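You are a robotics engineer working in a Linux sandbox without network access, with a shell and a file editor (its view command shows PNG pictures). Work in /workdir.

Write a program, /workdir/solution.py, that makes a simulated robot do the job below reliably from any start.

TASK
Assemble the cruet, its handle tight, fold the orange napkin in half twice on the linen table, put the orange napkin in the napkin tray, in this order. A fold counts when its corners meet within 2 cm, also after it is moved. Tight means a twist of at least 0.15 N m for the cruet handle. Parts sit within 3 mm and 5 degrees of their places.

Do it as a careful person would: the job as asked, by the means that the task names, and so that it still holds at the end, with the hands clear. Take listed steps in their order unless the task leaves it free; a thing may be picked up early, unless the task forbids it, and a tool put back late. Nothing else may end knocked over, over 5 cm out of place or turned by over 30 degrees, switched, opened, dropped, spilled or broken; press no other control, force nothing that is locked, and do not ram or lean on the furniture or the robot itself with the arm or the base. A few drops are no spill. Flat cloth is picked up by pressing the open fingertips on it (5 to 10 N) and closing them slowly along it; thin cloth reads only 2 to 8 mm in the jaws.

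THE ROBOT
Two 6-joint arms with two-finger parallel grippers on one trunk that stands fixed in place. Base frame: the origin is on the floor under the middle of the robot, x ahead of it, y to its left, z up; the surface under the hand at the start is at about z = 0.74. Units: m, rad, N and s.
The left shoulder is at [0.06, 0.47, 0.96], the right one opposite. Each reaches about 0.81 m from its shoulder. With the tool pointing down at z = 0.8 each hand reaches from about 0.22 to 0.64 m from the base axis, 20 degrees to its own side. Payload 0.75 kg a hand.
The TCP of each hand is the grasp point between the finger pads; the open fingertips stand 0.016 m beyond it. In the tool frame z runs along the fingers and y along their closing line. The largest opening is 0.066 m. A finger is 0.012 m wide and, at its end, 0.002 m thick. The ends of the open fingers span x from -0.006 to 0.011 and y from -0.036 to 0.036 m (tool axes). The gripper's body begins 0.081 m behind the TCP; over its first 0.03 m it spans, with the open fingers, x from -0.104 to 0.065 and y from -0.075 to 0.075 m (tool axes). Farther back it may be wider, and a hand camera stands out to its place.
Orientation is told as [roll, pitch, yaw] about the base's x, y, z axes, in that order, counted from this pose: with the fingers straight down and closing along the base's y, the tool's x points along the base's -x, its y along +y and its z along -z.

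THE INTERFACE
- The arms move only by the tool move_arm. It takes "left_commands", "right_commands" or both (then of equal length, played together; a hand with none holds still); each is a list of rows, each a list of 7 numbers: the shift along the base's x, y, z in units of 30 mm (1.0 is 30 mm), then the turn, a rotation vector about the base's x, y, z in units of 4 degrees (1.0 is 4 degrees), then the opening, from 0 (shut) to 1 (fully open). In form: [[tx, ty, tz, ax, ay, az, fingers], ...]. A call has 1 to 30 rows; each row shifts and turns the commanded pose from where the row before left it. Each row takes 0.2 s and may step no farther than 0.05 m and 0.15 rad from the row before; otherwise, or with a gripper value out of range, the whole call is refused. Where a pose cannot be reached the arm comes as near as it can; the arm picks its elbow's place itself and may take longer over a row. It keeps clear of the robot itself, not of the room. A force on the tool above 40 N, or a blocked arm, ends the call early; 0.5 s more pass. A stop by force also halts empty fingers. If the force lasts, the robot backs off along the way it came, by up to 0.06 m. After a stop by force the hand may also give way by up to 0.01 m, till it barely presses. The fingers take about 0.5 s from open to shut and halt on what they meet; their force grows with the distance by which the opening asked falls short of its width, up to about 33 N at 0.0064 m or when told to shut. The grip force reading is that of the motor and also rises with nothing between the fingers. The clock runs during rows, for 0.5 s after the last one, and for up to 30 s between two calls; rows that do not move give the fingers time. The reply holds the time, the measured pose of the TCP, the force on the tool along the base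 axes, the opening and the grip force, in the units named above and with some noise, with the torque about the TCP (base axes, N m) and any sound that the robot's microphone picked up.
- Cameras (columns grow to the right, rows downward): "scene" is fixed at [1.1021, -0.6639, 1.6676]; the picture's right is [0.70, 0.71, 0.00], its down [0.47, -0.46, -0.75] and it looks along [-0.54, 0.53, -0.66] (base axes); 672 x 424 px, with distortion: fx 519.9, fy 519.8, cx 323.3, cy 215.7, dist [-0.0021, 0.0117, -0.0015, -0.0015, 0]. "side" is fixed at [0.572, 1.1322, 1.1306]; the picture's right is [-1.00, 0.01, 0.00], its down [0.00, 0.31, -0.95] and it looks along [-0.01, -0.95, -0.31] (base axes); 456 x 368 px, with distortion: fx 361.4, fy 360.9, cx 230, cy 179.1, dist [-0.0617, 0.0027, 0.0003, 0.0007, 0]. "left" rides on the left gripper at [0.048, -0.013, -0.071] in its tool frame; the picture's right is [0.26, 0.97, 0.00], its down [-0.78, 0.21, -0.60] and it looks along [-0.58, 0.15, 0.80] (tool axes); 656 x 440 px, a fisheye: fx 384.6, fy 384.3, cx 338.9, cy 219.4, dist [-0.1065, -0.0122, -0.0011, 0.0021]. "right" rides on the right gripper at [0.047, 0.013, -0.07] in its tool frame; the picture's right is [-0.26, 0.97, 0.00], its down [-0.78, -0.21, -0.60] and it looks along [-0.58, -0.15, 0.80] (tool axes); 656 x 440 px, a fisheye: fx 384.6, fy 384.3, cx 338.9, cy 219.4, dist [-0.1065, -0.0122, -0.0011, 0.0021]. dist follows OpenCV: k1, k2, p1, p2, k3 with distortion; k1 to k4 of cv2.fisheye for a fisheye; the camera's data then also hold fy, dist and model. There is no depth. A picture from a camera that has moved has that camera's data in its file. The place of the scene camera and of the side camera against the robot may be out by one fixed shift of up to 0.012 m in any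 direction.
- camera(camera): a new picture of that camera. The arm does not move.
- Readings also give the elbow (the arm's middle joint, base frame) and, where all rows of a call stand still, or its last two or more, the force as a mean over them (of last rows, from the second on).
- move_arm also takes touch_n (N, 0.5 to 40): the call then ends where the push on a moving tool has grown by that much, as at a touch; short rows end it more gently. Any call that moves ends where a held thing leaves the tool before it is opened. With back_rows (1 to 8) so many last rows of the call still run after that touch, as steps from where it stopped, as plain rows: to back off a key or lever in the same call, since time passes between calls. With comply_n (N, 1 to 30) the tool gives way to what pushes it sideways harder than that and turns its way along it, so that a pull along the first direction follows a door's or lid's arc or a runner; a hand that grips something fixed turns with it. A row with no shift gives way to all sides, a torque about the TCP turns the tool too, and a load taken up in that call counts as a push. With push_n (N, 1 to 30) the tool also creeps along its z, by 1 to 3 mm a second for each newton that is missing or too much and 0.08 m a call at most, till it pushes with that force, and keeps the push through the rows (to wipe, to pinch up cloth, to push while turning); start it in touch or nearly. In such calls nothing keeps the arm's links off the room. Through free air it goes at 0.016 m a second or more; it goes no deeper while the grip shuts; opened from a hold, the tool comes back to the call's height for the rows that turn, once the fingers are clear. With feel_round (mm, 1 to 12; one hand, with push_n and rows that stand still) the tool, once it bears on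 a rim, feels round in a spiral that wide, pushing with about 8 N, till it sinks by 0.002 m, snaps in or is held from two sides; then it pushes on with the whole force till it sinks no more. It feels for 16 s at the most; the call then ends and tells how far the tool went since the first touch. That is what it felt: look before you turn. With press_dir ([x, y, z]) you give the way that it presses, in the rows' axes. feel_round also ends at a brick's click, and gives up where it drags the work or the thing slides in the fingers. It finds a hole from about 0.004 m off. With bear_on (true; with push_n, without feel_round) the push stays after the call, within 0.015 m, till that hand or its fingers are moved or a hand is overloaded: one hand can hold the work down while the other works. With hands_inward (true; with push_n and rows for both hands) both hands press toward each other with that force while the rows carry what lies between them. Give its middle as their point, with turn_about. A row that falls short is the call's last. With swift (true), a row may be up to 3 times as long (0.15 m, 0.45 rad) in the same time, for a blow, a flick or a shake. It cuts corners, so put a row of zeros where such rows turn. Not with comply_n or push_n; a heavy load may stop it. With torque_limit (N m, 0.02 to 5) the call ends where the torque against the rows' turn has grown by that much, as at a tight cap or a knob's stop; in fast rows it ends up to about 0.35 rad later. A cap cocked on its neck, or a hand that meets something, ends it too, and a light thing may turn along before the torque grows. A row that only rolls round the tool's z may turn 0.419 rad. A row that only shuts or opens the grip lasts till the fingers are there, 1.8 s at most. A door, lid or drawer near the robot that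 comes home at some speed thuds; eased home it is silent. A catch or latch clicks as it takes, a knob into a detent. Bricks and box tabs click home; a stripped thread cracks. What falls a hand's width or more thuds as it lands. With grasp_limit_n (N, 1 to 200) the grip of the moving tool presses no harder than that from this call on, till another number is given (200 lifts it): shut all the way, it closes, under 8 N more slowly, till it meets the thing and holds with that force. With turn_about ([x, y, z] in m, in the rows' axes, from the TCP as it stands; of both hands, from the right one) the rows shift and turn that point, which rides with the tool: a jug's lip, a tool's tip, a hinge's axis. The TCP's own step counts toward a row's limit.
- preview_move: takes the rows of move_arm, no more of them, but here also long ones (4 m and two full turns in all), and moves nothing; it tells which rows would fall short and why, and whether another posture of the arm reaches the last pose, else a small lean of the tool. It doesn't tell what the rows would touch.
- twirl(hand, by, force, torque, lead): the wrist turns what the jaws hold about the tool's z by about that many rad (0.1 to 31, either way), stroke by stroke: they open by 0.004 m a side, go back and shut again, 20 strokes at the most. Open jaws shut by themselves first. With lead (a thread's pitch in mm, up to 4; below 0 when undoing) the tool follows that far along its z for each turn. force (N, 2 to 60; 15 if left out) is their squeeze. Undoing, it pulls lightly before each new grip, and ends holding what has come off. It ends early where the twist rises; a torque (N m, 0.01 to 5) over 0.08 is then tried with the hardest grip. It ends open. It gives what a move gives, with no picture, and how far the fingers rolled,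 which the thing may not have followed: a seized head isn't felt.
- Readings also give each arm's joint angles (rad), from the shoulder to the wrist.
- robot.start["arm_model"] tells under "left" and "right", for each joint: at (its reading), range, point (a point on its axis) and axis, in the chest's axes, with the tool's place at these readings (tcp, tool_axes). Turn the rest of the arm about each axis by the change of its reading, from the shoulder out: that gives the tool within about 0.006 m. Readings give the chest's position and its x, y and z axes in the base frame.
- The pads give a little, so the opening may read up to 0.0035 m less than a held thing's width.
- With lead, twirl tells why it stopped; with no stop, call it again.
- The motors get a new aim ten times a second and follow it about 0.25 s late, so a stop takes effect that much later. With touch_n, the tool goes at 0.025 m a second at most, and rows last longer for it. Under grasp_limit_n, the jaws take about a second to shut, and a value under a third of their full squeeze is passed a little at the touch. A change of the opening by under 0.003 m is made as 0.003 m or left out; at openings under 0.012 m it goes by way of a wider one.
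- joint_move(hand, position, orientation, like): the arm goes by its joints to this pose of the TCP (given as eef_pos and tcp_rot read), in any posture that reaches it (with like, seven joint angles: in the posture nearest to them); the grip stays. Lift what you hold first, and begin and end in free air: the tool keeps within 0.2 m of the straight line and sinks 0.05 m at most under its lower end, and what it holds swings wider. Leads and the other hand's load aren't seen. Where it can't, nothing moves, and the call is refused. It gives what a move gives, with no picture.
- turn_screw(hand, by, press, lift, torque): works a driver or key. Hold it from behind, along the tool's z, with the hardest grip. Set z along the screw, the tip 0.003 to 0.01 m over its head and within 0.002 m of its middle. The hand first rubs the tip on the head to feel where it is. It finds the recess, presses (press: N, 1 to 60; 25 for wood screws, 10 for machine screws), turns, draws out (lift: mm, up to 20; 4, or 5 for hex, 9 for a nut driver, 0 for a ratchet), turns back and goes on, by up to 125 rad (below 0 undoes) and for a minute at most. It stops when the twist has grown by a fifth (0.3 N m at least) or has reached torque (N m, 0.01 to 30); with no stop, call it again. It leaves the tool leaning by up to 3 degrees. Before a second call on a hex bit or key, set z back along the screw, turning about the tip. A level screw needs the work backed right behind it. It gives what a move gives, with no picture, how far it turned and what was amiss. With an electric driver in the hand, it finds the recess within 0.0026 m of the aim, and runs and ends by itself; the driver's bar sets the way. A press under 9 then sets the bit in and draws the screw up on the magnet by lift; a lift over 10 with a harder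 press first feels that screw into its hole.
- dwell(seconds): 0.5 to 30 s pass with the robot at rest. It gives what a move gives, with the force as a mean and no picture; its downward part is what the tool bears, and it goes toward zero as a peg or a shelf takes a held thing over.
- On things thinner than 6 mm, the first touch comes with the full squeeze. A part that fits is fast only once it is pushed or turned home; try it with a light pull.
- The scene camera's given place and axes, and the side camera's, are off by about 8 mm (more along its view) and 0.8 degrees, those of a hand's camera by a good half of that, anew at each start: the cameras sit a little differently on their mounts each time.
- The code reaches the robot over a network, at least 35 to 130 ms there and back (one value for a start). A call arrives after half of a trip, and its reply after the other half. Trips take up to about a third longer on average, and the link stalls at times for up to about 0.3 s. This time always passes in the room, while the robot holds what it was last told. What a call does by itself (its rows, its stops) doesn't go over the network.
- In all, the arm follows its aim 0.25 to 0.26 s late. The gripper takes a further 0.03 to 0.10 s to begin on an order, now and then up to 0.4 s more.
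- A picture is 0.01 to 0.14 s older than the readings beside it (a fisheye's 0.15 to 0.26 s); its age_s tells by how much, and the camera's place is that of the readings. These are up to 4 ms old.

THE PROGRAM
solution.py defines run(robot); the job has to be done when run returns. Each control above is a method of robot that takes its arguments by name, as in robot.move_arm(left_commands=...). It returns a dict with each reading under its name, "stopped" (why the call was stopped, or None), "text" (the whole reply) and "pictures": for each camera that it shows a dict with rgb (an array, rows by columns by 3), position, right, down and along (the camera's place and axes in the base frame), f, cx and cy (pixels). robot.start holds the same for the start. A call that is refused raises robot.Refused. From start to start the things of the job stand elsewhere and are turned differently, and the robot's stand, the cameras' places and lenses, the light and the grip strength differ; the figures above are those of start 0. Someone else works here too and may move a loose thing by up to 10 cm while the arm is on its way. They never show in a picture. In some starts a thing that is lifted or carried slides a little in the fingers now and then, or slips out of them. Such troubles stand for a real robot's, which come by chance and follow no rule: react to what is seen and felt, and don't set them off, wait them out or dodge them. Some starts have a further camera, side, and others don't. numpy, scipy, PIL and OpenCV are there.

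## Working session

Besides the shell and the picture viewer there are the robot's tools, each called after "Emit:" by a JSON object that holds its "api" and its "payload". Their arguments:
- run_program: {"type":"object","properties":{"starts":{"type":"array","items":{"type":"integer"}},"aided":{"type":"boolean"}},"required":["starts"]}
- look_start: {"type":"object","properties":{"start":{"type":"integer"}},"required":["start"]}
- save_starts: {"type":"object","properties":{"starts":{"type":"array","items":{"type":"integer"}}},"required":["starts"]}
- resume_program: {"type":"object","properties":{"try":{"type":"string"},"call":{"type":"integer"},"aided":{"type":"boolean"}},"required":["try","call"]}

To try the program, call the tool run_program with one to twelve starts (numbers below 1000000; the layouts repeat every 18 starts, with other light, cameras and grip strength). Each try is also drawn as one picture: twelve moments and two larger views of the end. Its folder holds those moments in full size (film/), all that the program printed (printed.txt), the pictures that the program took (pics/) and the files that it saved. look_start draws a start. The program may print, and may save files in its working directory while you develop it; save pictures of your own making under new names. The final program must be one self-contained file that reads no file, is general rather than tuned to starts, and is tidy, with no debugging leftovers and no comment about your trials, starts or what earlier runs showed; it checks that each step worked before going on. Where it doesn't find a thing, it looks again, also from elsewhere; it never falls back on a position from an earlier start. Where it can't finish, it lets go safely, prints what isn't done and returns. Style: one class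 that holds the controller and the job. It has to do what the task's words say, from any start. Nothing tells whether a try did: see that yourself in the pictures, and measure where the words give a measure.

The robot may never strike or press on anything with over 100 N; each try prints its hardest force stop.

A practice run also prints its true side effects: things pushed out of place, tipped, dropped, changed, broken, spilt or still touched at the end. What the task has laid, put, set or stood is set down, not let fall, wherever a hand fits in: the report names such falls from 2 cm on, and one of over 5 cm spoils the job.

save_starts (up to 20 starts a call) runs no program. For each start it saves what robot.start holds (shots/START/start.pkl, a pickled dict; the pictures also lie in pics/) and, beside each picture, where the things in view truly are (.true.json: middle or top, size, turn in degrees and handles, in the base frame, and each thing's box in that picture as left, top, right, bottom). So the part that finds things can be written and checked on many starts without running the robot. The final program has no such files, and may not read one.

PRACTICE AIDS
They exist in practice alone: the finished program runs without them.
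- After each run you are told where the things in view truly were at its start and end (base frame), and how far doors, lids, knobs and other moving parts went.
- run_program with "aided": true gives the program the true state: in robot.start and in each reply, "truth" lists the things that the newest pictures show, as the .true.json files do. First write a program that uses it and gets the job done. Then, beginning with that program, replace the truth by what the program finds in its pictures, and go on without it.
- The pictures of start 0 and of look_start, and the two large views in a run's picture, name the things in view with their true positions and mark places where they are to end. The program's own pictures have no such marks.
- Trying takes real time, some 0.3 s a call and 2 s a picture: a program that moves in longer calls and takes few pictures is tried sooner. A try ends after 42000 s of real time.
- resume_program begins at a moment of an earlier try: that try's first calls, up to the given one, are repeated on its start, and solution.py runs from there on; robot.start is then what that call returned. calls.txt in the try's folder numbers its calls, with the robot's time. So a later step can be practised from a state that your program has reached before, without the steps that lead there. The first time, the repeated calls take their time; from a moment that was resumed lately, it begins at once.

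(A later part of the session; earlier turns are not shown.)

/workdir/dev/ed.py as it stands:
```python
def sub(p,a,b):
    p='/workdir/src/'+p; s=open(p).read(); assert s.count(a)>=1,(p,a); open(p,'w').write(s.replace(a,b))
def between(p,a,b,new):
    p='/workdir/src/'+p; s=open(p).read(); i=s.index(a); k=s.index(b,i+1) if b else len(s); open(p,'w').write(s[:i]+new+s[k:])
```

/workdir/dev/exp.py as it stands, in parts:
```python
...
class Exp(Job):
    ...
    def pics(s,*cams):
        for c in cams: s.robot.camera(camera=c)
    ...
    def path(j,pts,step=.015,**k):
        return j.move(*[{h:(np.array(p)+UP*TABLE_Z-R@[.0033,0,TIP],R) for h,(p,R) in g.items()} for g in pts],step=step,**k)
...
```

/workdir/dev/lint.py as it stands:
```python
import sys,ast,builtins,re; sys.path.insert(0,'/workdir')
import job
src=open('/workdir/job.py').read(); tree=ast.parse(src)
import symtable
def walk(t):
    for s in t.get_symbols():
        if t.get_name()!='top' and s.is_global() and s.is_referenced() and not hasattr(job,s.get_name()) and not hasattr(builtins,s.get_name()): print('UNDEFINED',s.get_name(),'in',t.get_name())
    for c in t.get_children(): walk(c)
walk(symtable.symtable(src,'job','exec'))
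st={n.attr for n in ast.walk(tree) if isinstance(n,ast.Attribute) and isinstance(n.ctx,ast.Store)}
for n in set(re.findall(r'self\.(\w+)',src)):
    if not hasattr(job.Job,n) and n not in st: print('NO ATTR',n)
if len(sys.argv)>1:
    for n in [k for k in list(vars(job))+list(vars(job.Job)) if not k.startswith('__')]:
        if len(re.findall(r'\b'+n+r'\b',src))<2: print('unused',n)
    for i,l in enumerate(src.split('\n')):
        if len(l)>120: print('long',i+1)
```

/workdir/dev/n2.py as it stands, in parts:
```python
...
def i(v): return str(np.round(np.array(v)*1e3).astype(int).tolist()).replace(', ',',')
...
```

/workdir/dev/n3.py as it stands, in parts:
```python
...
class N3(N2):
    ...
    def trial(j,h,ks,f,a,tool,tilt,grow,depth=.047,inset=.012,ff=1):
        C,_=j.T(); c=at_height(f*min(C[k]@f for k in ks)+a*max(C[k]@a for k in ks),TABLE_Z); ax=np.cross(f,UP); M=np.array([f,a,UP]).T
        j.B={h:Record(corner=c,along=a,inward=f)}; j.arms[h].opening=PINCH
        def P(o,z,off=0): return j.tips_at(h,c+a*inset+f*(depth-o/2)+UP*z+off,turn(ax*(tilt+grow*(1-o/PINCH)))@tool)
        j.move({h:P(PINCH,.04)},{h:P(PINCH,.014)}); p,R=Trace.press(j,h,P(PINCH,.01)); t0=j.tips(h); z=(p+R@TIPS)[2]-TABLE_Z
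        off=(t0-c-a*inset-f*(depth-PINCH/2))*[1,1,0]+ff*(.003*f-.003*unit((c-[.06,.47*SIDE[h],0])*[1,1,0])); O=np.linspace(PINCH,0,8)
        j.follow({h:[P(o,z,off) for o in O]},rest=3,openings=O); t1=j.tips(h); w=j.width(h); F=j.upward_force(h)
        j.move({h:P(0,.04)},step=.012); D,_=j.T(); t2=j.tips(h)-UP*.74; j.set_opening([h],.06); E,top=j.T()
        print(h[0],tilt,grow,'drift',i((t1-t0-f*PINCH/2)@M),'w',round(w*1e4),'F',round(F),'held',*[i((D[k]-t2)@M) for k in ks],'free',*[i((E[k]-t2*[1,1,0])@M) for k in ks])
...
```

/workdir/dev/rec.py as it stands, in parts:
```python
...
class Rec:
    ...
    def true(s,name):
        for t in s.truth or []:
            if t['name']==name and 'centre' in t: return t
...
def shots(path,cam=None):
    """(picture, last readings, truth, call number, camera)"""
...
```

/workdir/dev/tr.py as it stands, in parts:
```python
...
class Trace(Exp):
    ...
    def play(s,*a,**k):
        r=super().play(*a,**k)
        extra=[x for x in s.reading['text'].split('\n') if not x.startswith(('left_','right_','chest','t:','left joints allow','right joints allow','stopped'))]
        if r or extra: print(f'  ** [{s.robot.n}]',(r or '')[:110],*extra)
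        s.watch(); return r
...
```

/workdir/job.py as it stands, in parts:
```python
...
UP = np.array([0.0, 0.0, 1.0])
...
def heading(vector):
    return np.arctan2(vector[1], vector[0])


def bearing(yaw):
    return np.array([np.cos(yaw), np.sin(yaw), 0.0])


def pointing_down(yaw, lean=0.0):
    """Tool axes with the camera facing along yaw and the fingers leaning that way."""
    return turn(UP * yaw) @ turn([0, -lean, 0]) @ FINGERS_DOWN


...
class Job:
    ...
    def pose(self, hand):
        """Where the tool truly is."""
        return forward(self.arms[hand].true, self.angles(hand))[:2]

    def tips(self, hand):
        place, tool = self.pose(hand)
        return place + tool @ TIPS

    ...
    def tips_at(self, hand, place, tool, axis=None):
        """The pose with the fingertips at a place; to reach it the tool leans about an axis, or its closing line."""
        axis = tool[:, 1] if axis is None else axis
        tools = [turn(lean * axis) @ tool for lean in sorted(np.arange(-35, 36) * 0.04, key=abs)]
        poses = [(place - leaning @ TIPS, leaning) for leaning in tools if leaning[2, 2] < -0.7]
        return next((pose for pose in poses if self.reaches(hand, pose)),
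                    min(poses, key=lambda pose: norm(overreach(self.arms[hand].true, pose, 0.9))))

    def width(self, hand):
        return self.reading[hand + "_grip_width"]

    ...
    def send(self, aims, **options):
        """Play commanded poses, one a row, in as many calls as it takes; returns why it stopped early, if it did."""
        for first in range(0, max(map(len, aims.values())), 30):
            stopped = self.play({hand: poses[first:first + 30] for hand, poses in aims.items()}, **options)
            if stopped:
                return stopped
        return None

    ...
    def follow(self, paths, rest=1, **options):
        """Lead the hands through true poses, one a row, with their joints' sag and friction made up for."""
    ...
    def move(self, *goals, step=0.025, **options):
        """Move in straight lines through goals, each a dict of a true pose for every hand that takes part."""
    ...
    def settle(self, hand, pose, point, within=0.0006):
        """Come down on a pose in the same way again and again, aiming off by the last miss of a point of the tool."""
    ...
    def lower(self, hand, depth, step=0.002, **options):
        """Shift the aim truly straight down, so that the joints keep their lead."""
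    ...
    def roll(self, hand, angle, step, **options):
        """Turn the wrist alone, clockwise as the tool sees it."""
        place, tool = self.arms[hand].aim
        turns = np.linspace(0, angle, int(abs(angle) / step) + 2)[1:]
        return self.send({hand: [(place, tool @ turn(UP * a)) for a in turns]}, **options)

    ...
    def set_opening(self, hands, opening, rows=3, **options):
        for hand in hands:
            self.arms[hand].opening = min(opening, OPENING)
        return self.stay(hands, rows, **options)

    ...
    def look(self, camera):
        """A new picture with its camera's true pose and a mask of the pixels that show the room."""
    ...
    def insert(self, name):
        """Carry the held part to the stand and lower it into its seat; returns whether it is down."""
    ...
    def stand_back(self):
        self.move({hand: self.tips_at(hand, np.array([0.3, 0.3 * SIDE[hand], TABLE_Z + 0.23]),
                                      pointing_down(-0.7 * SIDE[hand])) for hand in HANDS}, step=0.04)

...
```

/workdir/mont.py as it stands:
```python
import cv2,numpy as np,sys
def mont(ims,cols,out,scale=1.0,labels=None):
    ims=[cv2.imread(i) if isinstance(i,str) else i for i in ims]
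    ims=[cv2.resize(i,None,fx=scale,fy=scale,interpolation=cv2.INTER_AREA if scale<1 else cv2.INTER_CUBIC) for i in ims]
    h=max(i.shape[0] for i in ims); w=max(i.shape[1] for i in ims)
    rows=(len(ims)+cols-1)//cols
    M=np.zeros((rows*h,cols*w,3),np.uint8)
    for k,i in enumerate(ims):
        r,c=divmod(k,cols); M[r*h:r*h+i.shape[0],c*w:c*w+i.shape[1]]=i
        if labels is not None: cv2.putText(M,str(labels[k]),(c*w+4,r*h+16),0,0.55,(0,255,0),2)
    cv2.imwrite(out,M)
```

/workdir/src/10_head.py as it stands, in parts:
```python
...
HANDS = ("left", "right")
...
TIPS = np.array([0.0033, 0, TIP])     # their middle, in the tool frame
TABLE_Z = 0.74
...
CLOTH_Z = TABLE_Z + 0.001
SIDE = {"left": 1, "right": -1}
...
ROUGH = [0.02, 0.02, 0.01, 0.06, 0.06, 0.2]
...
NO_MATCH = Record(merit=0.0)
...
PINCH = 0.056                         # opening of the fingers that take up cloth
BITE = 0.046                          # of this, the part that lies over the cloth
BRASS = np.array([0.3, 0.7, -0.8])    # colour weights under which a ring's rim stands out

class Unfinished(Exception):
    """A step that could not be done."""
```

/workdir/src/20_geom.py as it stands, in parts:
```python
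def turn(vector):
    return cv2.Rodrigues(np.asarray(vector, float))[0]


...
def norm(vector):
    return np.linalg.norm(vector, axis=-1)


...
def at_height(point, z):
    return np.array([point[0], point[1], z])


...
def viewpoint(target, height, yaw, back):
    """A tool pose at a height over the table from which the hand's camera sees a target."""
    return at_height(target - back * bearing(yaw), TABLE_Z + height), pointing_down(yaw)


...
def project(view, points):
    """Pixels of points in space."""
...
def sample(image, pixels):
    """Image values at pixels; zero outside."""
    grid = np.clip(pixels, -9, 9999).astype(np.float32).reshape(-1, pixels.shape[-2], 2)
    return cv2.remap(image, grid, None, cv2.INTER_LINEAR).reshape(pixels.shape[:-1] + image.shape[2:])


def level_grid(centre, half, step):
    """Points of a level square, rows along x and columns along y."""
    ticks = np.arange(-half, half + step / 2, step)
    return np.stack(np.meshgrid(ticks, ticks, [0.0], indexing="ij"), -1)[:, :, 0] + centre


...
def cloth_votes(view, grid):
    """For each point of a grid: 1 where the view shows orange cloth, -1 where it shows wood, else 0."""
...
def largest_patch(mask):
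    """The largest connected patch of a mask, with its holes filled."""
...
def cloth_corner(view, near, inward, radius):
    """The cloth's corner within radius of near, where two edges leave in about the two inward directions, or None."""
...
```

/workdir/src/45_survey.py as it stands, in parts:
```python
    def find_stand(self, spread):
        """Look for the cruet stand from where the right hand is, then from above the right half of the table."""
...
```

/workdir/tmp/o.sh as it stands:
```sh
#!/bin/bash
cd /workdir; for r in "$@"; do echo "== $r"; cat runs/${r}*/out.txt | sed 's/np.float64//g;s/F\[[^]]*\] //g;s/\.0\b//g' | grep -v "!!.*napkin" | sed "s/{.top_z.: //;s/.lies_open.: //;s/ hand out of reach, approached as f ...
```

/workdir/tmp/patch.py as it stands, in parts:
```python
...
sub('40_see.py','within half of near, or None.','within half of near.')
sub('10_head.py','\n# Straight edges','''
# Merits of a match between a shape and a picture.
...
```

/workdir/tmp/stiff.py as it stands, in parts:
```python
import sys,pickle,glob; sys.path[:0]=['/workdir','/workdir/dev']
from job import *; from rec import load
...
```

Emit:
{"api": "resume_program", "payload": {"try": "065_start0", "call": 55, "aided": true}}

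```text
start 0: the program ran to its end; ended at 197 s after 97 calls; force stops 0; side effects: none; picture: runs/068_start0/film.png
truly, at the start (base frame, m): salt pot middle [0.355, -0.272, 0.775], turned -90.0 degrees; pepper pot middle [0.355, -0.342, 0.775], turned -90.0 degrees; oregano pot middle [0.433, -0.45, 0.775], turned -90.0 degrees; mustard pot middle [0.352, -0.418, 0.775], turned -90.0 degrees; cruet column middle [0.5, -0.45, 0.771], turned -90.0 degrees; cruet handle middle [0.55, -0.42, 0.764], turned -90.0 degrees; orange napkin middle [0.452, 0.001, 0.741], its own corners [[0.273, 0.178, 0.741], [0.278, -0.178, 0.741], [0.629, -0.172, 0.741], [0.625, 0.174, 0.741]], 98% lying open; linen table top [0.545, -0.02, 0.74], turned -90.0 degrees; napkin tray top [0.445, 0.32, 0.745], turned -90.0 degrees; cruet tray middle [0.445, -0.36, 0.746], turned -90.0 degrees; cruet stand middle [0.489, -0.324, 0.783], turned -90.0 degrees; napkin tray middle [0.445, 0.32, 0.755], turned -90.0 degrees
truly, at the end (base frame, m): salt pot middle [0.355, -0.272, 0.775], turned -90.0 degrees; pepper pot middle [0.355, -0.342, 0.775], turned -90.0 degrees; oregano pot middle [0.433, -0.45, 0.775], turned -90.0 degrees; mustard pot middle [0.352, -0.418, 0.775], turned -90.0 degrees; cruet column middle [0.5, -0.45, 0.771], turned -90.0 degrees; cruet handle middle [0.55, -0.42, 0.764], turned -90.0 degrees; orange napkin middle [0.441, -0.066, 0.747], its own corners [[0.353, -0.149, 0.741], [0.512, -0.194, 0.741], [0.524, -0.182, 0.741], [0.367, -0.133, 0.748]], 37% lying open; linen table top [0.545, -0.02, 0.74], turned -90.0 degrees; napkin tray top [0.445, 0.32, 0.745], turned -90.0 degrees; cruet stand middle [0.489, -0.324, 0.783],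 turned -90.0 degrees; cruet tray middle [0.445, -0.36, 0.746], turned -90.0 degrees; napkin tray middle [0.445, 0.32, 0.755], turned -90.0 degrees
```

Emit:
{"api": "resume_program", "payload": {"try": "009_start0", "call": 25, "aided": true}}

```text
start 0: the program ran to its end; ended at 218 s after 150 calls; force stops 1, the hardest at 51 N; side effects: none; picture: runs/069_start0/film.png
truly, at the start (base frame, m): salt pot middle [0.355, -0.272, 0.775], turned -90.0 degrees; pepper pot middle [0.355, -0.342, 0.775], turned -90.0 degrees; oregano pot middle [0.433, -0.45, 0.775], turned -90.0 degrees; mustard pot middle [0.352, -0.418, 0.775], turned -90.0 degrees; cruet column middle [0.5, -0.45, 0.771], turned -90.0 degrees; cruet handle middle [0.55, -0.42, 0.764], turned -90.0 degrees; orange napkin middle [0.452, 0.001, 0.741], its own corners [[0.273, 0.178, 0.741], [0.278, -0.178, 0.741], [0.629, -0.172, 0.741], [0.625, 0.174, 0.741]], 98% lying open; linen table top [0.545, -0.02, 0.74], turned -90.0 degrees; napkin tray top [0.445, 0.32, 0.745], turned -90.0 degrees; cruet tray middle [0.445, -0.36, 0.746], turned -90.0 degrees; cruet stand middle [0.489, -0.324, 0.783], turned -90.0 degrees; napkin tray middle [0.445, 0.32, 0.755], turned -90.0 degrees
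truly, at the end (base frame, m): salt pot middle [0.355, -0.272, 0.775], turned -90.0 degrees; pepper pot middle [0.355, -0.342, 0.775], turned -90.0 degrees; oregano pot middle [0.433, -0.45, 0.775], turned -90.0 degrees; mustard pot middle [0.352, -0.418, 0.775], turned -90.0 degrees; cruet column middle [0.5, -0.45, 0.771], turned -90.0 degrees; cruet handle middle [0.55, -0.42, 0.764], turned -90.0 degrees; orange napkin middle [0.416, -0.011, 0.743], its own corners [[0.222, 0.128, 0.741], [0.38, -0.158, 0.741], [0.573, -0.187, 0.741], [0.568, 0.169, 0.741]], 82% lying open; linen table top [0.545, -0.02, 0.74], turned -90.0 degrees; napkin tray top [0.445, 0.32, 0.745], turned -90.0 degrees; cruet stand middle [0.489, -0.324, 0.783], turned -90.0 degrees; cruet tray middle [0.445, -0.36, 0.746], turned -90.0 degrees; napkin tray middle [0.445, 0.32, 0.755], turned -90.0 degrees
```

```bash
cd /workdir && tmp/o.sh 068 069
```

```text
== 068
r 0.01 0.14 drift [0,1,0] w 70 F 6 held [-4,-21,11] [-28,-23,-40] free [-32,-27,1] [-28,-23,1]
r 0.035 0.07 drift [3,-4,1] w 26 F 0 held [1,-16,1] [1,-7,10] free [-42,-22,5] [-38,-13,8]
r 0.035 0 drift [-1,-2,1] w 29 F 0 held [1,-21,2] [1,-13,10] free [-50,-24,1] [-48,-17,3]
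r 0.035 0.14 drift [1,2,0] w 27 F 4 held [-1,-20,2] [2,-8,0] free [-46,-26,1] [-38,-18,4]
r -0.015 0.14 drift [1,-1,0] w 30 F 5 held [-1,-22,5] [1,-11,4] free [-36,-29,5] [-36,-14,5]
r 0.06 0 drift [-1,-2,0] w 30 F 0 held [1,-23,5] [2,-11,10] free [-35,-32,2] [-31,-24,12]
r 0.06 0.07 drift [1,-2,-1] w 29 F -5 held [1,-20,2] [1,-11,13] free [-18,-35,1] [-8,-29,6]
r 0.01 0.07 drift [2,-2,1] w 34 F -5 held [3,-19,2] [1,-10,10] free [-9,-32,1] [-6,-20,2]
r 0.09 0.07 drift [1,-1,-1] w 29 F 0 held [-3,-26,-6] [1,-10,3] free [-2,-35,2] [-3,-16,4]
r 0.01 0 drift [0,-1,0] w 26 F 0 held [3,-30,-1] [3,-6,3] free [12,-34,1] [12,-13,8]
== 069
l 0.035 0 drift [-1,2,0] w 67 F 9 held [3,-9,4] free [-41,-12,1]
r 0.035 0 drift [-1,2,0] w 26 F 10 held [2,-7,4] free [-32,-16,1]
l 0 0.14 drift [-3,3,0] w 18 F 10 held [2,-10,13] free [-62,2,3]
r 0 0.14 drift [-8,4,0] w 74 F 16 held [1,-9,-1] free [-43,-23,1]
l 0.02 0.07 drift [1,3,0] w 18 F 10 held [2,-12,10] free [-44,-18,1]
r 0.02 0.07 drift [-1,4,0] w 59 F 10 held [-1,-13,19] free [-41,-20,1]
l -0.02 0.14 drift [-2,1,-1] w 18 F 8 held [1,-12,13] free [-46,-15,2]
r -0.02 0.14 drift [1,1,0] w 24 F 11 held [-1,-7,20] free [-37,-15,1]
  ** [114]  left: row 3 (row 3: the arm would meet the robot's body; short by 0.003 m and 0 rad)
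l 0.05 0.07 drift [0,-2,1] w 0 F 4 held [-27,-17,-47] free [-27,-17,1]
  ** [125] stopped in row 6 (right hand): the force on the tool passed its limit at 51 N (the readings are from after the stops so far: 1, the hardest at 51 N
  ** [126]  stops so far: 1, the hardest at 51 N
  ** [128]  stops so far: 1, the hardest at 51 N
r 0.05 0.07 drift [-38,2,0] w 141 F 0 held [2,0,0] free [-22,-5,1]
  ** [131]  stops so far: 1, the hardest at 51 N
  ** [132]  stops so far: 1, the hardest at 51 N
  ** [133]  stops so far: 1, the hardest at 51 N
  ** [134]  stops so far: 1, the hardest at 51 N
  ** [135]  stops so far: 1, the hardest at 51 N
  ** [136]  stops so far: 1, the hardest at 51 N
  ** [137]  left: row 1 (row 1: the arm would meet the robot's body; short by 0.009 m and 0.017 rad) stops so far: 1, the hardest at 51 N
  ** [138]  left: row 1 (row 1: the arm would meet the robot's body; short by 0.011 m and 0 rad) stops so far: 1, the hardest at 51 N
  ** [140]  stops so far: 1, the hardest at 51 N
l 0 0 drift [-28,0,0] w 560 F 3 held [-4,-13,-7] free [-4,-13,1]
  ** [143]  stops so far: 1, the hardest at 51 N
  ** [144]  stops so far: 1, the hardest at 51 N
  ** [145]  stops so far: 1, the hardest at 51 N
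  ** [146]  stops so far: 1, the hardest at 51 N
  ** [147]  stops so far: 1, the hardest at 51 N
  ** [148]  stops so far: 1, the hardest at 51 N
  ** [149]  stops so far: 1, the hardest at 51 N
  ** [151]  stops so far: 1, the hardest at 51 N
r 0 0 drift [2,1,1] w 78 F 4 held [6,-11,-38] free [11,-2,1]
  ** [154]  left: row 1 (row 1: the arm would meet the robot's body; short by 0.048 m and 0.035 rad) stops so far: 1, the hardest at 51 N
  ** [155]  stops so far: 1, the hardest at 51 N
  ** [156]  stops so far: 1, the hardest at 51 N
  ** [157]  stops so far: 1, the hardest at 51 N
  ** [158]  stops so far: 1, the hardest at 51 N
  ** [159]  stops so far: 1, the hardest at 51 N
  ** [160]  left: row 4 (row 4: the arm would meet the robot's body; short by 0.003 m and 0 rad) stops so far: 1, the hardest at 51 N
  ** [161]  stops so far: 1, the hardest at 51 N
  ** [162]  stops so far: 1, the hardest at 51 N
  ** [164]  stops so far: 1, the hardest at 51 N
l 0.08 0 drift [-6,-22,2] w 0 F 3 held [-41,5,-46] free [-41,5,1]
  ** [167]  stops so far: 1, the hardest at 51 N
  ** [168]  stops so far: 1, the hardest at 51 N
  ** [169]  stops so far: 1, the hardest at 51 N
  ** [170]  stops so far: 1, the hardest at 51 N
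  ** [171]  stops so far: 1, the hardest at 51 N
  ** [172]  stops so far: 1, the hardest at 51 N
  ** [174]  stops so far: 1, the hardest at 51 N
r 0.08 0 drift [1,2,0] w 19 F 4 held [-5,-25,-46] free [-7,-25,1]
```

```bash
cd /workdir
sed -i "s/'left joints allow','right joints allow','stopped'))\]$/'left joints allow','right joints allow','stop'))]/" dev/tr.py
python3 - <<'EOF'
import sys; sys.path.insert(0,'/workdir/dev')
from ed import *
sub('../dev/n3.py','ff=1):','ff=1,slow=0):')
sub('../dev/n3.py','        j.follow({h:[P(o,z,off) for o in O]},rest=3,openings=O); t1','''        send=j.send
        if slow:
            def steps(aims,openings):
                for p,o in zip(aims[h],openings):
                    send({h:[p]},openings=[o]); j.pics(h); D=np.array(j.robot.true('orange napkin')['own_corners'])
                    print('   o',i(o),'w',i(j.width(h)),'g',j.reading[h+'_grasp_force'],'inner',i((j.tips(h)-c+f*j.width(h)/2)@M),'F',np.round(j.reading[h+'_wrist_force']@M),*[i((D[k]-c)@M) for k in ks])
            j.send=steps
        j.follow({h:[P(o,z,off) for o in O]},rest=3,openings=O); j.send=send; t1''')
EOF
cat > solution.py <<'EOF'
import sys; sys.path[:0]=['/workdir/dev']
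from n3 import *
def run(robot):
        j=N3(robot,'065_start0/fold1'); j.stand_back(); f=bearing(-.75); v=np.cross(UP,f)
        j.trial('right',[0,3],f,v,pointing_down(heading(v),.15),.01,.14,slow=1)
EOF

```

```text
(no output)
```

Emit:
{"api": "resume_program", "payload": {"try": "065_start0", "call": 55, "aided": true}}

```text
start 0: the program ran to its end; ended at 91 s after 25 calls; force stops 0; side effects: none; picture: runs/070_start0/film.png
truly, at the start (base frame, m): salt pot middle [0.355, -0.272, 0.775], turned -90.0 degrees; pepper pot middle [0.355, -0.342, 0.775], turned -90.0 degrees; oregano pot middle [0.433, -0.45, 0.775], turned -90.0 degrees; mustard pot middle [0.352, -0.418, 0.775], turned -90.0 degrees; cruet column middle [0.5, -0.45, 0.771], turned -90.0 degrees; cruet handle middle [0.55, -0.42, 0.764], turned -90.0 degrees; orange napkin middle [0.452, 0.001, 0.741], its own corners [[0.273, 0.178, 0.741], [0.278, -0.178, 0.741], [0.629, -0.172, 0.741], [0.625, 0.174, 0.741]], 98% lying open; linen table top [0.545, -0.02, 0.74], turned -90.0 degrees; napkin tray top [0.445, 0.32, 0.745], turned -90.0 degrees; cruet tray middle [0.445, -0.36, 0.746], turned -90.0 degrees; cruet stand middle [0.489, -0.324, 0.783], turned -90.0 degrees; napkin tray middle [0.445, 0.32, 0.755], turned -90.0 degrees
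truly, at the end (base frame, m): salt pot middle [0.355, -0.272, 0.775], turned -90.0 degrees; pepper pot middle [0.355, -0.342, 0.775], turned -90.0 degrees; oregano pot middle [0.433, -0.45, 0.775], turned -90.0 degrees; mustard pot middle [0.352, -0.418, 0.775], turned -90.0 degrees; cruet column middle [0.5, -0.45, 0.771], turned -90.0 degrees; cruet handle middle [0.55, -0.42, 0.764], turned -90.0 degrees; orange napkin middle [0.435, -0.016, 0.743], its own corners [[0.256, 0.035, 0.741], [0.516, -0.183, 0.751], [0.514, -0.185, 0.741], [0.255, 0.041, 0.741]], 48% lying open; linen table top [0.545, -0.02, 0.74], turned -90.0 degrees; napkin tray top [0.445, 0.32, 0.745], turned -90.0 degrees; napkin tray middle [0.445, 0.32, 0.755], turned -90.0 degrees; cruet stand middle [0.489, -0.324, 0.783], turned -90.0 degrees; cruet tray middle [0.445, -0.36, 0.746], turned -90.0 degrees
```

```bash
cd /workdir && tmp/o.sh 070; cat > tmp/jaws.py <<'EOF'
import sys,glob,cv2,os; sys.path[:0]=['/workdir','/workdir/dev']
from mont import mont; from rec import *
ims=[];L=[]
for r in sys.argv[2:]:
    for s in shots(glob.glob('/workdir/runs/'+r+'*')[0]):
        if s['cam']==sys.argv[1] and s['n']: ims.append(s['pic']['rgb'][50:270,140:500,::-1].copy()); L.append(f"{r} {s['n']}")
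mont(ims,4,'/workdir/tmp/m.png',1,L)
EOF
python3 tmp/jaws.py right 070
```

```text
== 070
   o 56 w 56 g 0.1 inner [47,15,3] F [-5. 13.  5.] [6,-3,1] [-1,0,1]
   o 48 w 48 g 0.1 inner [49,14,2] F [ 0. -1.  3.] [8,-6,1] [4,0,0]
   o 40 w 40 g 0.2 inner [48,13,2] F [  5. -12.   6.] [12,-4,3] [13,0,0]
   o 32 w 32 g 0 inner [50,14,3] F [  5. -14.   6.] [23,-6,8] [22,0,0]
   o 24 w 22 g 0.1 inner [48,16,3] F [-0.  0.  3.] [25,-2,21] [30,2,0]
   o 16 w 16 g 0 inner [48,16,3] F [ 0. -1.  3.] [31,-5,10] [36,2,1]
   o 8 w 10 g 13.2 inner [50,16,3] F [ 2. -5.  5.] [40,-5,11] [43,4,1]
   o 0 w 7 g 23.5 inner [51,15,3] F [ 1. -5.  5.] [43,-6,12] [48,3,1]
r 0.01 0.14 drift [0,1,0] w 70 F 5 held [-5,-21,11] [1,-12,0] free [-34,-25,1] [-39,-21,1]
```

View /workdir/tmp/m.png

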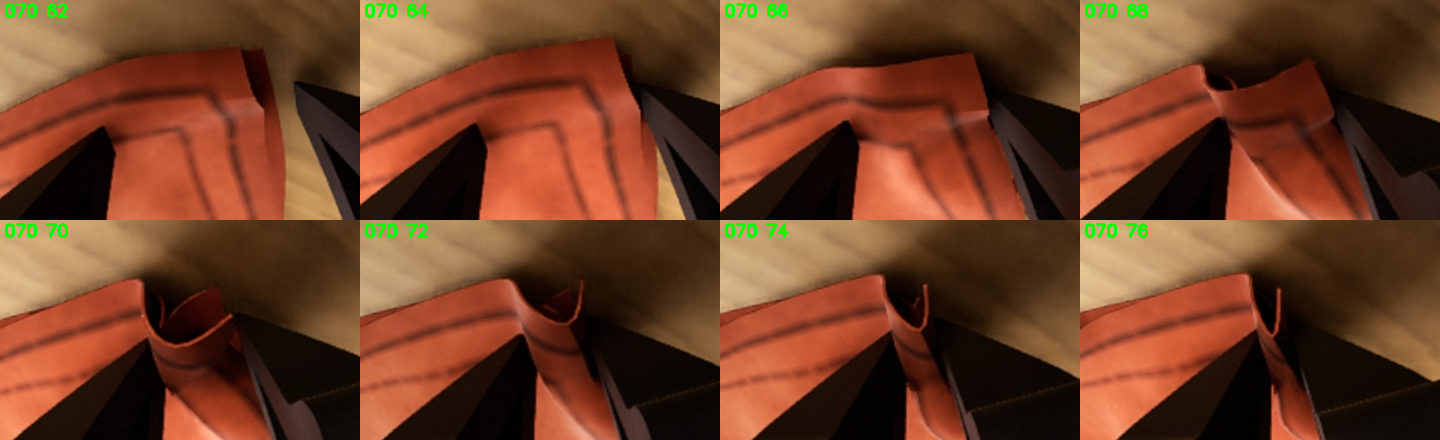

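```bash
cd /workdir
sed -n '/^def level_grid/,/^def find_edges/p;/^def cloth_votes/,$p' src/20_geom.py; cat src/45_survey.py; cat build.sh
```

```text
def level_grid(centre, half, step):
    """Points of a level square, rows along x and columns along y."""
    ticks = np.arange(-half, half + step / 2, step)
    return np.stack(np.meshgrid(ticks, ticks, [0.0], indexing="ij"), -1)[:, :, 0] + centre


def unhidden(points, eye, solids):
    """Which points an eye above them sees past upright tubes."""
    slope = (eye - points)[:, :2] / np.maximum((eye - points)[:, 2:], 1e-4)
    seen = np.ones(len(points), bool)
    for x, y, inner, outer, z0, z1 in solids:
        low, high = np.maximum(z0 - points[:, 2], 0), z1 - points[:, 2]
        entry = points[:, :2] + slope * low[:, None] - (x, y)
        run = slope * (high - low)[:, None]
        nearest = norm(entry + run * np.clip(-(entry * run).sum(1) / (norm(run) ** 2 + 1e-14), 0, 1)[:, None])
        farthest = np.maximum(norm(entry), norm(entry + run))
        seen &= ~((high > low + 1e-4) & (nearest < outer - 1e-4) & (farthest > inner + 1e-4))
    return seen


def outline(shape, eye):
    """Points, tangents and rim flags of the edges that a shape shows to an eye, all in the shape's frame."""
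    rows = []
    for index, (x, y, r, z) in enumerate(shape.circles):
        a = np.linspace(0, 2 * np.pi, int(np.clip(r * 3500, 24, 100)), endpoint=False)
        rows.append(np.c_[x + r * np.cos(a), y + r * np.sin(a), z + 0 * a,
                          -np.sin(a), np.cos(a), 0 * a, 0 * a + (index < shape.rims)])
    for x, y, _, r, z0, z1 in shape.solids:
        toward = eye[:2] - (x, y)
        for side in (-1, 1):
            a = np.arctan2(toward[1], toward[0]) + side * np.arccos(min(1.0, r / (norm(toward) + 1e-9)))
            heights = np.arange(z0 + 0.002, z1 - 0.001, 0.002) if norm(toward) > 1.3 * r else []
            rows += [[(x + r * np.cos(a), y + r * np.sin(a), z, 0, 0, 1, 0)] for z in heights]
    rows = np.vstack(rows)
    rows = rows[unhidden(rows[:, :3], eye, shape.solids)]
    return rows[:, :3], rows[:, 3:6], rows[:, 6] > 0


def edge_normals(view, points, tangents):
    pixels = project(view, points)
    along = unit(project(view, points + 1e-4 * unit(tangents)) - pixels)
    return pixels, np.stack([-along[..., 1], along[..., 0]], -1)


def find_edges(image, pixels, normals, reach, weights=None):
def cloth_votes(view, grid):
    """For each point of a grid: 1 where the view shows orange cloth, -1 where it shows wood, else 0."""
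    pixels = project(view, grid)
    rgb = sample(cv2.GaussianBlur(view.rgb, (0, 0), 0.8), pixels)
    hue, saturation, value = np.moveaxis(cv2.cvtColor(rgb / 255, cv2.COLOR_RGB2HSV), -1, 0)
    hue = (hue + 60) % 360 - 60
    exposure = rgb[..., 0] / max(222.0, np.percentile(view.rgb[..., 0], 99.5))
    limit = np.interp(exposure, [0.3, 0.55, 0.9, 0.96, 1.0], [20, 22.5, 27, 29.5, 35])
    cloth = (hue > 3) & (hue < limit) & (saturation > 0.42) & (value > 0.2)
    wood = (hue >= limit) & (hue < 70) & (value > 0.2)
    return (cloth.astype(np.float32) - wood) * (sample(view.free, pixels) > 0.99)


def largest_patch(mask):
    """The largest connected patch of a mask, with its holes filled."""
    mask = cv2.morphologyEx(mask.astype(np.uint8), cv2.MORPH_CLOSE, np.ones((3, 3)))
    mask = cv2.morphologyEx(mask, cv2.MORPH_OPEN, np.ones((3, 3)))
    contours = cv2.findContours(mask, cv2.RETR_EXTERNAL, cv2.CHAIN_APPROX_NONE)[0]
    patch = np.zeros_like(mask)
    if contours:
        cv2.drawContours(patch, [max(contours, key=cv2.contourArea)], 0, 1, -1)
    return patch


def cloth_corner(view, near, inward, radius):
    """The cloth's corner within radius of near, where two edges leave in about the two inward directions, or None."""
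    grid = level_grid(near, radius + 0.06, 0.001)
    patch = largest_patch(cloth_votes(view, grid) > 0)
    open_view = cv2.erode(sample(view.free, project(view, grid)), np.ones((7, 7)), borderValue=0) > 0.99
    rim = grid[(cv2.morphologyEx(patch, cv2.MORPH_GRADIENT, np.ones((3, 3))) > 0) & open_view][:, :2]
    close = rim[norm(rim - near[:2]) < radius]
    if len(close) < 20:
        return None
    ways = np.array(inward)[:, :2]
    corner = close[(close @ ways.sum(0)).argmin()]
    for band in (0.35, 0.15, 0.1):
        normals, levels = [], []
        for index, way in enumerate(ways):
            along, across = (rim - corner) @ way, (rim - corner) @ [-way[1], way[0]]
            edge = rim[(along > 0.004) & (along < 0.06) & (np.abs(across) < 0.002 + band * along)]
            if len(edge) < 12:
                return None
            if np.ptp(edge @ way) > 0.025:
                line = np.linalg.svd(edge - edge.mean(0), full_matrices=False)[2][0]
                ways[index] = line * np.sign(line @ way)
            normals.append(np.array([-way[1], way[0]]))
            levels.append(normals[-1] @ edge.mean(0))
        if abs(ways[0] @ ways[1]) > 0.5:
            return None
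        corner = np.linalg.solve(normals, levels)
    return at_height(corner, near[2])


def inward_ways(corners, index):
    return unit(corners[[index - 1, (index + 1) % 4]] - corners[index])


    def find_stand(self, spread):
        """Look for the cruet stand from where the right hand is, then from above the right half of the table."""
        for spot in (None, (0.42, -0.35), (0.3, -0.25), (0.3, -0.5), (0.55, -0.45), (0.52, -0.2)):
            if spot:
                self.move({"right": (at_height(spot, TABLE_Z + 0.27), FINGERS_DOWN)}, step=0.04)
            view = self.look("right")
            fit = self.search_stand(view, view.place + 0.13 * bearing(heading(view.axes[:, 2])), spread)
            if fit.support > 0.6:
                return fit
        raise Unfinished("the cruet stand is not to be seen")

    def sight_marks(self, camera, stand, corners):
        """Take a picture and note the napkin's corners and the stand's rings in it."""
        view, marks = self.look(camera), {}
        for index, corner in enumerate(corners):
            corner = cloth_corner(view, corner, inward_ways(corners, index), 0.07)
            if corner is not None:
                marks[index] = corner
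        if norm(view.place - stand) < 0.33:
            fit = self.search_stand(view, stand, ROUGH)
            if fit.support > 0.6 and fit.count > 250:
                for name in POTS:
                    ray = fit.place + fit.axes @ at_height(PARTS[name].seat, RING_Z) - view.place
                    marks[name] = view.place + ray * (TRAY_Z + RING_Z - view.place[2]) / ray[2]
        self.note_marks(view, marks)

    def survey(self):
        """Look at the stand and the napkin from several sides, to learn where the hands and cameras truly are."""
        for hand in HANDS:
            self.reset_aim(hand)
        uncalibrated = set(HANDS)
        for _ in range(3):
            self.sightings, self.marks = [], {}
            stand, corners = self.find_stand(ROUGH).place, self.find_napkin().corners
            near, left, right = (corners[0] + corners[1]) / 2, (corners[0] + corners[3]) / 2, corners[1:3].mean(0)
            self.sight_marks("scene", stand, corners)
            for stations in (((near, 0.23, 0.0, 0.02), (stand, 0.14, 0.0, 0.05)),
                             ((corners[0], 0.12, -0.8, 0.05), (stand, 0.14, -1.2, 0.05)),
                             ((left, 0.23, -1.57, 0.04), (stand, 0.14, 1.2, 0.05)),
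                             ((corners[3], 0.12, -0.8, 0.08), (right, 0.23, 1.57, 0.04)),
                             ((left, 0.2, 0.0, 0.17), (corners[1], 0.16, 0.8, 0.05)),
                             ((corners[0], 0.25, -0.8, 0.02), (stand, 0.22, 0.2, 0.15))):
                self.move({hand: viewpoint(*station) for hand, station in zip(HANDS, stations)}, step=0.04)
                uncalibrated = {hand for hand in sorted(uncalibrated) if self.calibrate_camera(hand) < 0.85}
                for hand in HANDS:
                    self.sight_marks(hand, stand, corners)
            if self.calibrate_arms() > 0.9 and all(name in self.marks for name in POTS):
                return
        raise Unfinished("the cameras' views do not agree")

#!/bin/bash
cd /workdir; cat src/*.py > job.py; python3 -c "import ast;ast.parse(open('job.py').read())"
python3 dev/lint.py
```

```bash
cd /workdir && cp src/70_napkin.py tmp/70_old.py
cat > src/60_napkin_see.py <<'EOF'
    # ---- Seeing the napkin and its tray ----

    def stand_back(self, ahead=0.3, aside=0.24):
        self.move({hand: self.tips_at(hand, np.array([ahead, aside * SIDE[hand], TABLE_Z + 0.23]),
                                      pointing_down(-0.9 * SIDE[hand])) for hand in HANDS}, step=0.04)

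    def overviews(self):
        """Pictures of the table from all cameras, with the hands somewhere else each time."""
        for spot in ((0.3, 0.24), (0.26, 0.4), (0.4, 0.45)):
            self.stand_back(*spot)
            yield [self.look(camera) for camera in ("scene", *HANDS)]

    def find_napkin(self, facing=0.0):
        for views in self.overviews():
            napkin = cloth_outline(views, facing)
            if napkin:
                return napkin
        raise Unfinished("the napkin is not to be seen")

    def find_tray(self):
        """The middle of the napkin tray's rim and the way across it that leads to the left."""
        for spot, yaw in (((0.45, 0.3), 0.0), ((0.45, 0.3), -1.57), ((0.45, 0.45), 0.0), ((0.6, 0.3), 0.0)):
            self.move({"left": viewpoint(at_height(spot, TABLE_Z), 0.25, yaw, 0.13)}, step=0.04)
            tray = square_rim([self.look("scene"), self.look("left")], at_height(spot, RIM_Z))
            if tray:
                return tray
        raise Unfinished("the napkin tray is not to be seen")

EOF
cat > src/70_napkin.py <<'EOF'
    # ---- Folding the napkin ----

    def bite_pose(self, hand, bite, height, opening=PINCH):
        """The pose with one finger over the cloth and the other, a little lower, out toward its edge."""
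        spot = bite.edge + bite.inset * bite.along + (BITE - opening / 2) * bite.inward + height * UP
        tilt = np.interp(opening, [0, PINCH], [0.07, 0.02]) * np.cross(bite.inward, UP)
        return self.tips_at(hand, spot, turn(tilt) @ pointing_down(heading(bite.along), bite.lean))

    def press(self, hand, pose):
        """Go down from a pose until the fingertips press with about 7 N; returns the place that they are kept from."""
        self.settle(hand, pose, TIPS, 0.0015)
        level, depth = self.tips(hand)[2], 0.012
        for _ in range(4):
            self.lower(hand, depth, step=0.004)
            level -= depth
            depth = 0.0045 - (self.tips(hand)[2] - level)
            if depth < 0.0008:
                break
        return at_height(self.tips(hand), level)

    def hover(self, bites):
        for hand in bites:
            self.arms[hand].opening = PINCH
        poses = {hand: self.bite_pose(hand, bite, 0.0) for hand, bite in bites.items()}
        self.move(*[{hand: (place + rise * UP - 0.04 * tool[:, 2], tool) for hand, (place, tool) in poses.items()}
                    for rise in (0.09, 0.015)], step=0.035)

    def pinch(self, bites):
        """Press the fingertips down and close them with the inner one at rest, so that the outer scoops the edge up."""
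        self.move({hand: self.bite_pose(hand, bite, 0.014) for hand, bite in bites.items()}, step=0.015)
        paths, openings = {}, np.linspace(PINCH, 0, 9)
        for hand, bite in bites.items():
            place, tool = self.bite_pose(hand, bite, 0.009)
            give = 0.003 * (bite.inward - bearing(heading(place - self.arms[hand].true.points[0])))
            shift = self.press(hand, (place, tool)) - place - tool @ TIPS + give
            paths[hand] = [(place + shift, tool)
                           for place, tool in (self.bite_pose(hand, bite, 0.009, opening) for opening in openings)]
        self.follow(paths, rest=5, openings=openings)

    def holds_cloth(self, hands):
        return all(0.0012 < self.width(hand) < 0.012 for hand in hands)

    def let_go(self, hands):
        """Open the fingers and draw them up out of the cloth."""
        self.set_opening(hands, 0.06)
        self.move({hand: (self.pose(hand)[0] + 0.07 * UP, self.pose(hand)[1]) for hand in hands}, step=0.02)

    def draw_ahead(self, napkin, distance):
        """Slide the open napkin away from the robot under the fingertips."""
        tool, paths = pointing_down(0.0), {}
        spots = {hand: napkin.corners.mean(0) + [0.02, 0.12 * SIDE[hand], 0] for hand in HANDS}
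        self.set_opening(HANDS, 0.015, rows=1)
        self.move(*[{hand: self.tips_at(hand, spots[hand] + rise * UP, tool) for hand in HANDS} for rise in (0.1, 0.02)])
        for hand in HANDS:
            start = self.press(hand, self.tips_at(hand, spots[hand] + 0.009 * UP, tool))
            paths[hand] = [self.tips_at(hand, start + [x, 0, 0], tool) for x in np.arange(0, distance + 0.008, 0.008)]
        self.follow(paths)
        self.move({hand: self.tips_at(hand, self.tips(hand) + 0.08 * UP, tool) for hand in HANDS})

    def hem_poses(self, hem, ahead, height):
        """Poses that hold a hem with the fingertips ahead of the line from hem.corner to the left."""
        way, left = bearing(hem.yaw), bearing(hem.yaw + np.pi / 2)
        return {hand: self.tips_at(hand, at_height(hem.corner + ahead * way + aside * left, TABLE_Z + height),
                                   pointing_down(heading(-SIDE[hand] * left), hem.lean), left)
                for hand, aside in zip(HANDS, (hem.length - hem.inset, hem.inset))}

    def take_hem(self, napkin, inset, lean):
        """Take up the napkin's near hem by both corners, with all its layers; returns the hem, or None."""
        way, left = bearing(napkin.yaw), bearing(napkin.yaw + np.pi / 2)
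        bites = {hand: Record(edge=corner, inward=way, along=-SIDE[hand] * left, inset=inset, lean=lean)
                 for hand, corner in zip(HANDS, napkin.corners)}
        self.hover(bites)
        for hand, bite in bites.items():
            bite.edge = cloth_corner(self.look(hand), bite.edge, [way, bite.along], 0.04)
            if bite.edge is None:
                return None
        self.pinch(bites)
        span = bites["left"].edge - bites["right"].edge
        hem = Record(corner=bites["right"].edge, yaw=heading(span) - np.pi / 2, length=norm(span), inset=inset, lean=lean)
        self.move(self.hem_poses(hem, BITE, 0.05), step=0.012)
        if self.holds_cloth(HANDS) and all(self.is_bare(hand, bite) for hand, bite in bites.items()):
            return hem
        self.move(self.hem_poses(hem, BITE, RELEASE), step=0.012)
        self.let_go(HANDS)
        return None

    def is_bare(self, hand, bite):
        """Whether no layer has stayed on the table under a lifted corner."""
        patch = level_grid(bite.edge + 0.016 * bite.along + (BITE - 0.012) * bite.inward, 0.007, 0.001)
        return cloth_votes(self.look(hand), patch).mean() < 0.3

    def aim_hem(self, hem, radius):
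        """Let the hem's line be that of the opposite hem, as the hands see it lying on the table."""
        way, left = bearing(hem.yaw), bearing(hem.yaw + np.pi / 2)
        expected = {"left": hem.corner + hem.length * left, "right": hem.corner}
        seen = {hand: cloth_corner(self.look(hand), expected[hand], [way, -SIDE[hand] * left], radius) for hand in HANDS}
        if seen["right"] is not None:
            hem.corner = seen["right"]
        if seen["left"] is not None:
            hem.yaw = heading(seen["left"] - hem.corner) - np.pi / 2

    def lay_folded(self, hem, middle):
        """Hang the cloth from its hem, lay its lower half down and bring the upper half back over it."""
        lifting = [self.hem_poses(hem, BITE + 0.02, height) for height in (0.15, LAYING[0][1])]
        hem.yaw, hem.corner = FOLD_YAW, at_height(middle, CLOTH_Z) - hem.length / 2 * bearing(FOLD_YAW + np.pi / 2)
        self.move(*lifting, self.hem_poses(hem, *LAYING[0]), step=0.02, rest=10)
        self.move(*[self.hem_poses(hem, *point) for point in LAYING[1:]], step=0.012)
        self.aim_hem(hem, 0.06)
        self.move(self.hem_poses(hem, BITE + 0.04, 0.095), self.hem_poses(hem, BITE + 0.01, 0.055), step=0.015)
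        self.aim_hem(hem, 0.04)
        self.move(self.hem_poses(hem, BITE, RELEASE), step=0.012)
        self.let_go(HANDS)

    def fold_napkin(self):
        napkin = self.find_napkin()
        if napkin.corners[:, 0].min() < 0.245:
            self.draw_ahead(napkin, 0.27 - napkin.corners[:, 0].min())
        for facing, inset, lean, middle in ((0.0, 0.012, 0.0, (0.405, -0.08)), (FOLD_YAW - np.pi / 2, 0.017, 0.4, (0.34, -0.1))):
            for _ in range(4):
                hem = self.take_hem(self.find_napkin(facing), inset, lean)
                if hem:
                    self.lay_folded(hem, middle)
                    break
            else:
                raise Unfinished("the napkin's corners could not be taken up")

    # ---- Putting the napkin away ----

    def drag_to_tray(self, napkin, tray):
        """Scoop up the middle of the last fold and draw the napkin by it over the tray's rim."""
        bite = Record(edge=napkin.corners[2:].mean(0), inward=-bearing(napkin.yaw), along=bearing(napkin.yaw - np.pi / 2),
                      inset=0.0, lean=0.0)
        self.hover({"left": bite})
        self.pinch({"left": bite})
        self.move({"left": self.bite_pose("left", bite, 0.02, 0.0)}, step=0.012)
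        if self.holds_cloth(["left"]):
            tool = pointing_down(tray.yaw - np.pi / 2)
            self.move(*[{"left": self.tips_at("left", at_height(tray.middle + ahead * bearing(tray.yaw), TABLE_Z + height), tool)}
                        for ahead, height in DRAGGING], step=0.012)
        self.let_go(["left"])

    def put_napkin_away(self):
        tray = self.find_tray()
        self.drag_to_tray(self.find_napkin(FOLD_YAW), tray)
EOF
cat >> src/20_geom.py <<'EOF'
def cloth_outline(views, facing):
    """The cloth's points, area, turn and corners (near left, near right, far right, far left), or None."""
    grid = level_grid(np.array([0.5, 0.05, CLOTH_Z]), 0.45, 0.002)
    votes = sum(cloth_votes(view, grid) / norm(grid - view.place) ** 3 for view in views)
    points = grid[largest_patch(votes > 0) > 0]
    if len(points) < 2000:
        return None
    yaw = nearest_quarter(np.radians(cv2.minAreaRect(np.float32(points[:, :2] * 1000))[2]), facing)
    diagonals = np.array([[-1, 1, 0], [-1, -1, 0], [1, -1, 0], [1, 1, 0]]) @ turn(UP * yaw).T
    return Record(points=points, area=len(points) * 0.002 ** 2, yaw=yaw, corners=points[(points @ diagonals.T).argmax(0)],
                  size=np.ptp(points @ turn(UP * yaw), axis=0)[:2])


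def nearest_quarter(yaw, facing):
    """Of a square's four directions, the one nearest to facing."""
    return facing + (yaw - facing + np.pi / 4) % (np.pi / 2) - np.pi / 4


def square_rim(views, near):
    """The middle and turn of the napkin tray's rim, found by its four sides within 0.17 m of near, or None."""
    step, best = 0.002, NO_MATCH
    half = round(RIM / 2 / step)
    for yaw in np.radians(np.arange(45, 135, 2)):
        grid = level_grid(np.zeros(3), RIM / 2 + 0.17, step) @ turn(UP * yaw).T + near
        pixels = [project(view, grid) for view in views]
        lights = [np.log(sample(view.image, at).sum(-1) + 30) for view, at in zip(views, pixels)]
        shown = [sample(view.free, at) > 0.99 for view, at in zip(views, pixels)]
        sides = []
        for axis, window in enumerate(((2 * half - 20, 3), (3, 2 * half - 20))):
            edges = sum(np.minimum(np.abs(np.gradient(light, axis=axis)) / 0.04, 1) * seen
                        for light, seen in zip(lights, shown)) / np.maximum(sum(shown), 1)
            sides += [np.roll(cv2.blur(edges, window), shift, axis) for shift in (-half, half)]
        merits = (np.prod(sides, 0).clip(0) ** 0.25)[half:-half, half:-half]
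        if merits.max() > best.merit:
            best = Record(merit=merits.max(), yaw=yaw, middle=grid[half:-half, half:-half].reshape(-1, 3)[merits.argmax()])
    return best if best.merit > 0.3 else None


EOF
python3 - <<'EOF'
import sys,re; sys.path.insert(0,'/workdir/dev')
from ed import *
sub('10_head.py','BITE = 0.046                          # of this, the part that lies over the cloth\n','''BITE = 0.047                          # of this, the part that lies over the cloth
RELEASE = 0.04                        # height at which a pinched hem has room to spring open
FOLD_YAW = 0.85                       # the way in which both folds are laid, ahead and toward the tray
RIM, RIM_Z = 0.23, TABLE_Z + 0.03     # the napkin tray's rim

# Paths of the fingertips (ahead, height): from the line on which a hanging cloth is to land, and from the tray's middle.
LAYING = ((-0.04, 0.345), (-0.03, 0.32), (0.045, 0.28), (0.105, 0.25), (0.17, 0.175), (0.125, 0.135))
DRAGGING = ((-0.19, 0.03), (-0.12, 0.085), (-0.03, 0.075), (0.065, 0.025))
''')
sub('45_survey.py','self.find_stand(ROUGH).place, self.find_napkin().corners','self.find_stand(ROUGH).place, (cloth_outline([self.look("scene")], 0.0) or self.find_napkin()).corners')
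EOF
./build.sh; sed -n '/^def viewpoint/,/^def forward/p;/^def project/,/^def level_grid/p' src/20_geom.py; cat dev/off.py
```

```text
def viewpoint(target, height, yaw, back):
    """A tool pose at a height over the table from which the hand's camera sees a target."""
    return at_height(target - back * bearing(yaw), TABLE_Z + height), pointing_down(yaw)


def forward(chain, angles):
def project(view, points):
    """Pixels of points in space."""
    x, y, z = np.moveaxis((np.asarray(points) - view.place) @ view.axes, -1, 0)
    k = view.dist
    if view.fisheye:
        r = np.hypot(x, y) + 1e-12
        angle = np.minimum(np.arctan2(r, z), 1.4)
        gain = angle * np.polyval([k[3], k[2], k[1], k[0], 1], angle ** 2) / r
        return np.stack([x * gain, y * gain], -1) * view.focal + view.centre
    x, y = x / np.maximum(z, 1e-3), y / np.maximum(z, 1e-3)
    r2 = np.minimum(x * x + y * y, 2.0)
    gain = np.polyval([k[4], k[1], k[0], 1], r2)
    return np.stack([x * gain + 2 * k[2] * x * y + k[3] * (r2 + 2 * x * x),
                     y * gain + 2 * k[3] * x * y + k[2] * (r2 + 2 * y * y)], -1) * view.focal + view.centre


def sample(image, pixels):
    """Image values at pixels; zero outside."""
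    grid = np.clip(pixels, -9, 9999).astype(np.float32).reshape(-1, pixels.shape[-2], 2)
    return cv2.remap(image, grid, None, cv2.INTER_LINEAR).reshape(pixels.shape[:-1] + image.shape[2:])


def level_grid(centre, half, step):
"""offline: Job fed from recorded pictures"""
import sys; sys.path[:0]=['/workdir/dev','/workdir']
from rec import *; from mont import *; from job import *; import job, json, time
np.set_printoptions(precision=1,suppress=True,linewidth=200,sign=' ',floatmode='fixed')
FULL=dict(column='cruet column',handle='cruet handle',mustard='mustard pot',oregano='oregano pot',pepper='pepper pot',salt='salt pot',stand='cruet stand')
class Fake:
    def __init__(s,start): s.start=start; s.pic=None
    def camera(s,camera): return {'pictures':{camera:s.pic or s.start['pictures'][camera]}}
def feed(j,s): j.robot.pic=s['pic']; j.reading=s['read']
def tru(truth,name):
    for t in truth:
        if t['name']==FULL.get(name,name) and 'centre' in t: return t
def foot(truth,name):
    t=tru(truth,name); return at_height(t['centre'],t['foot_top_z'][0])
def overlay(view,items,k=1):
    im=cv2.resize(view.rgb[...,::-1].astype(np.uint8),None,fx=k,fy=k,interpolation=cv2.INTER_CUBIC)
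    for shape,place,axes in items:
        P=outline(shape,(view.place-place)@axes)[0]
        for u in project(view,place+P@axes.T): cv2.circle(im,tuple(np.round(((u+.5)*k-.5)*8).astype(int)),5,(255,255,0),-1,cv2.LINE_AA,3)
    return im
```

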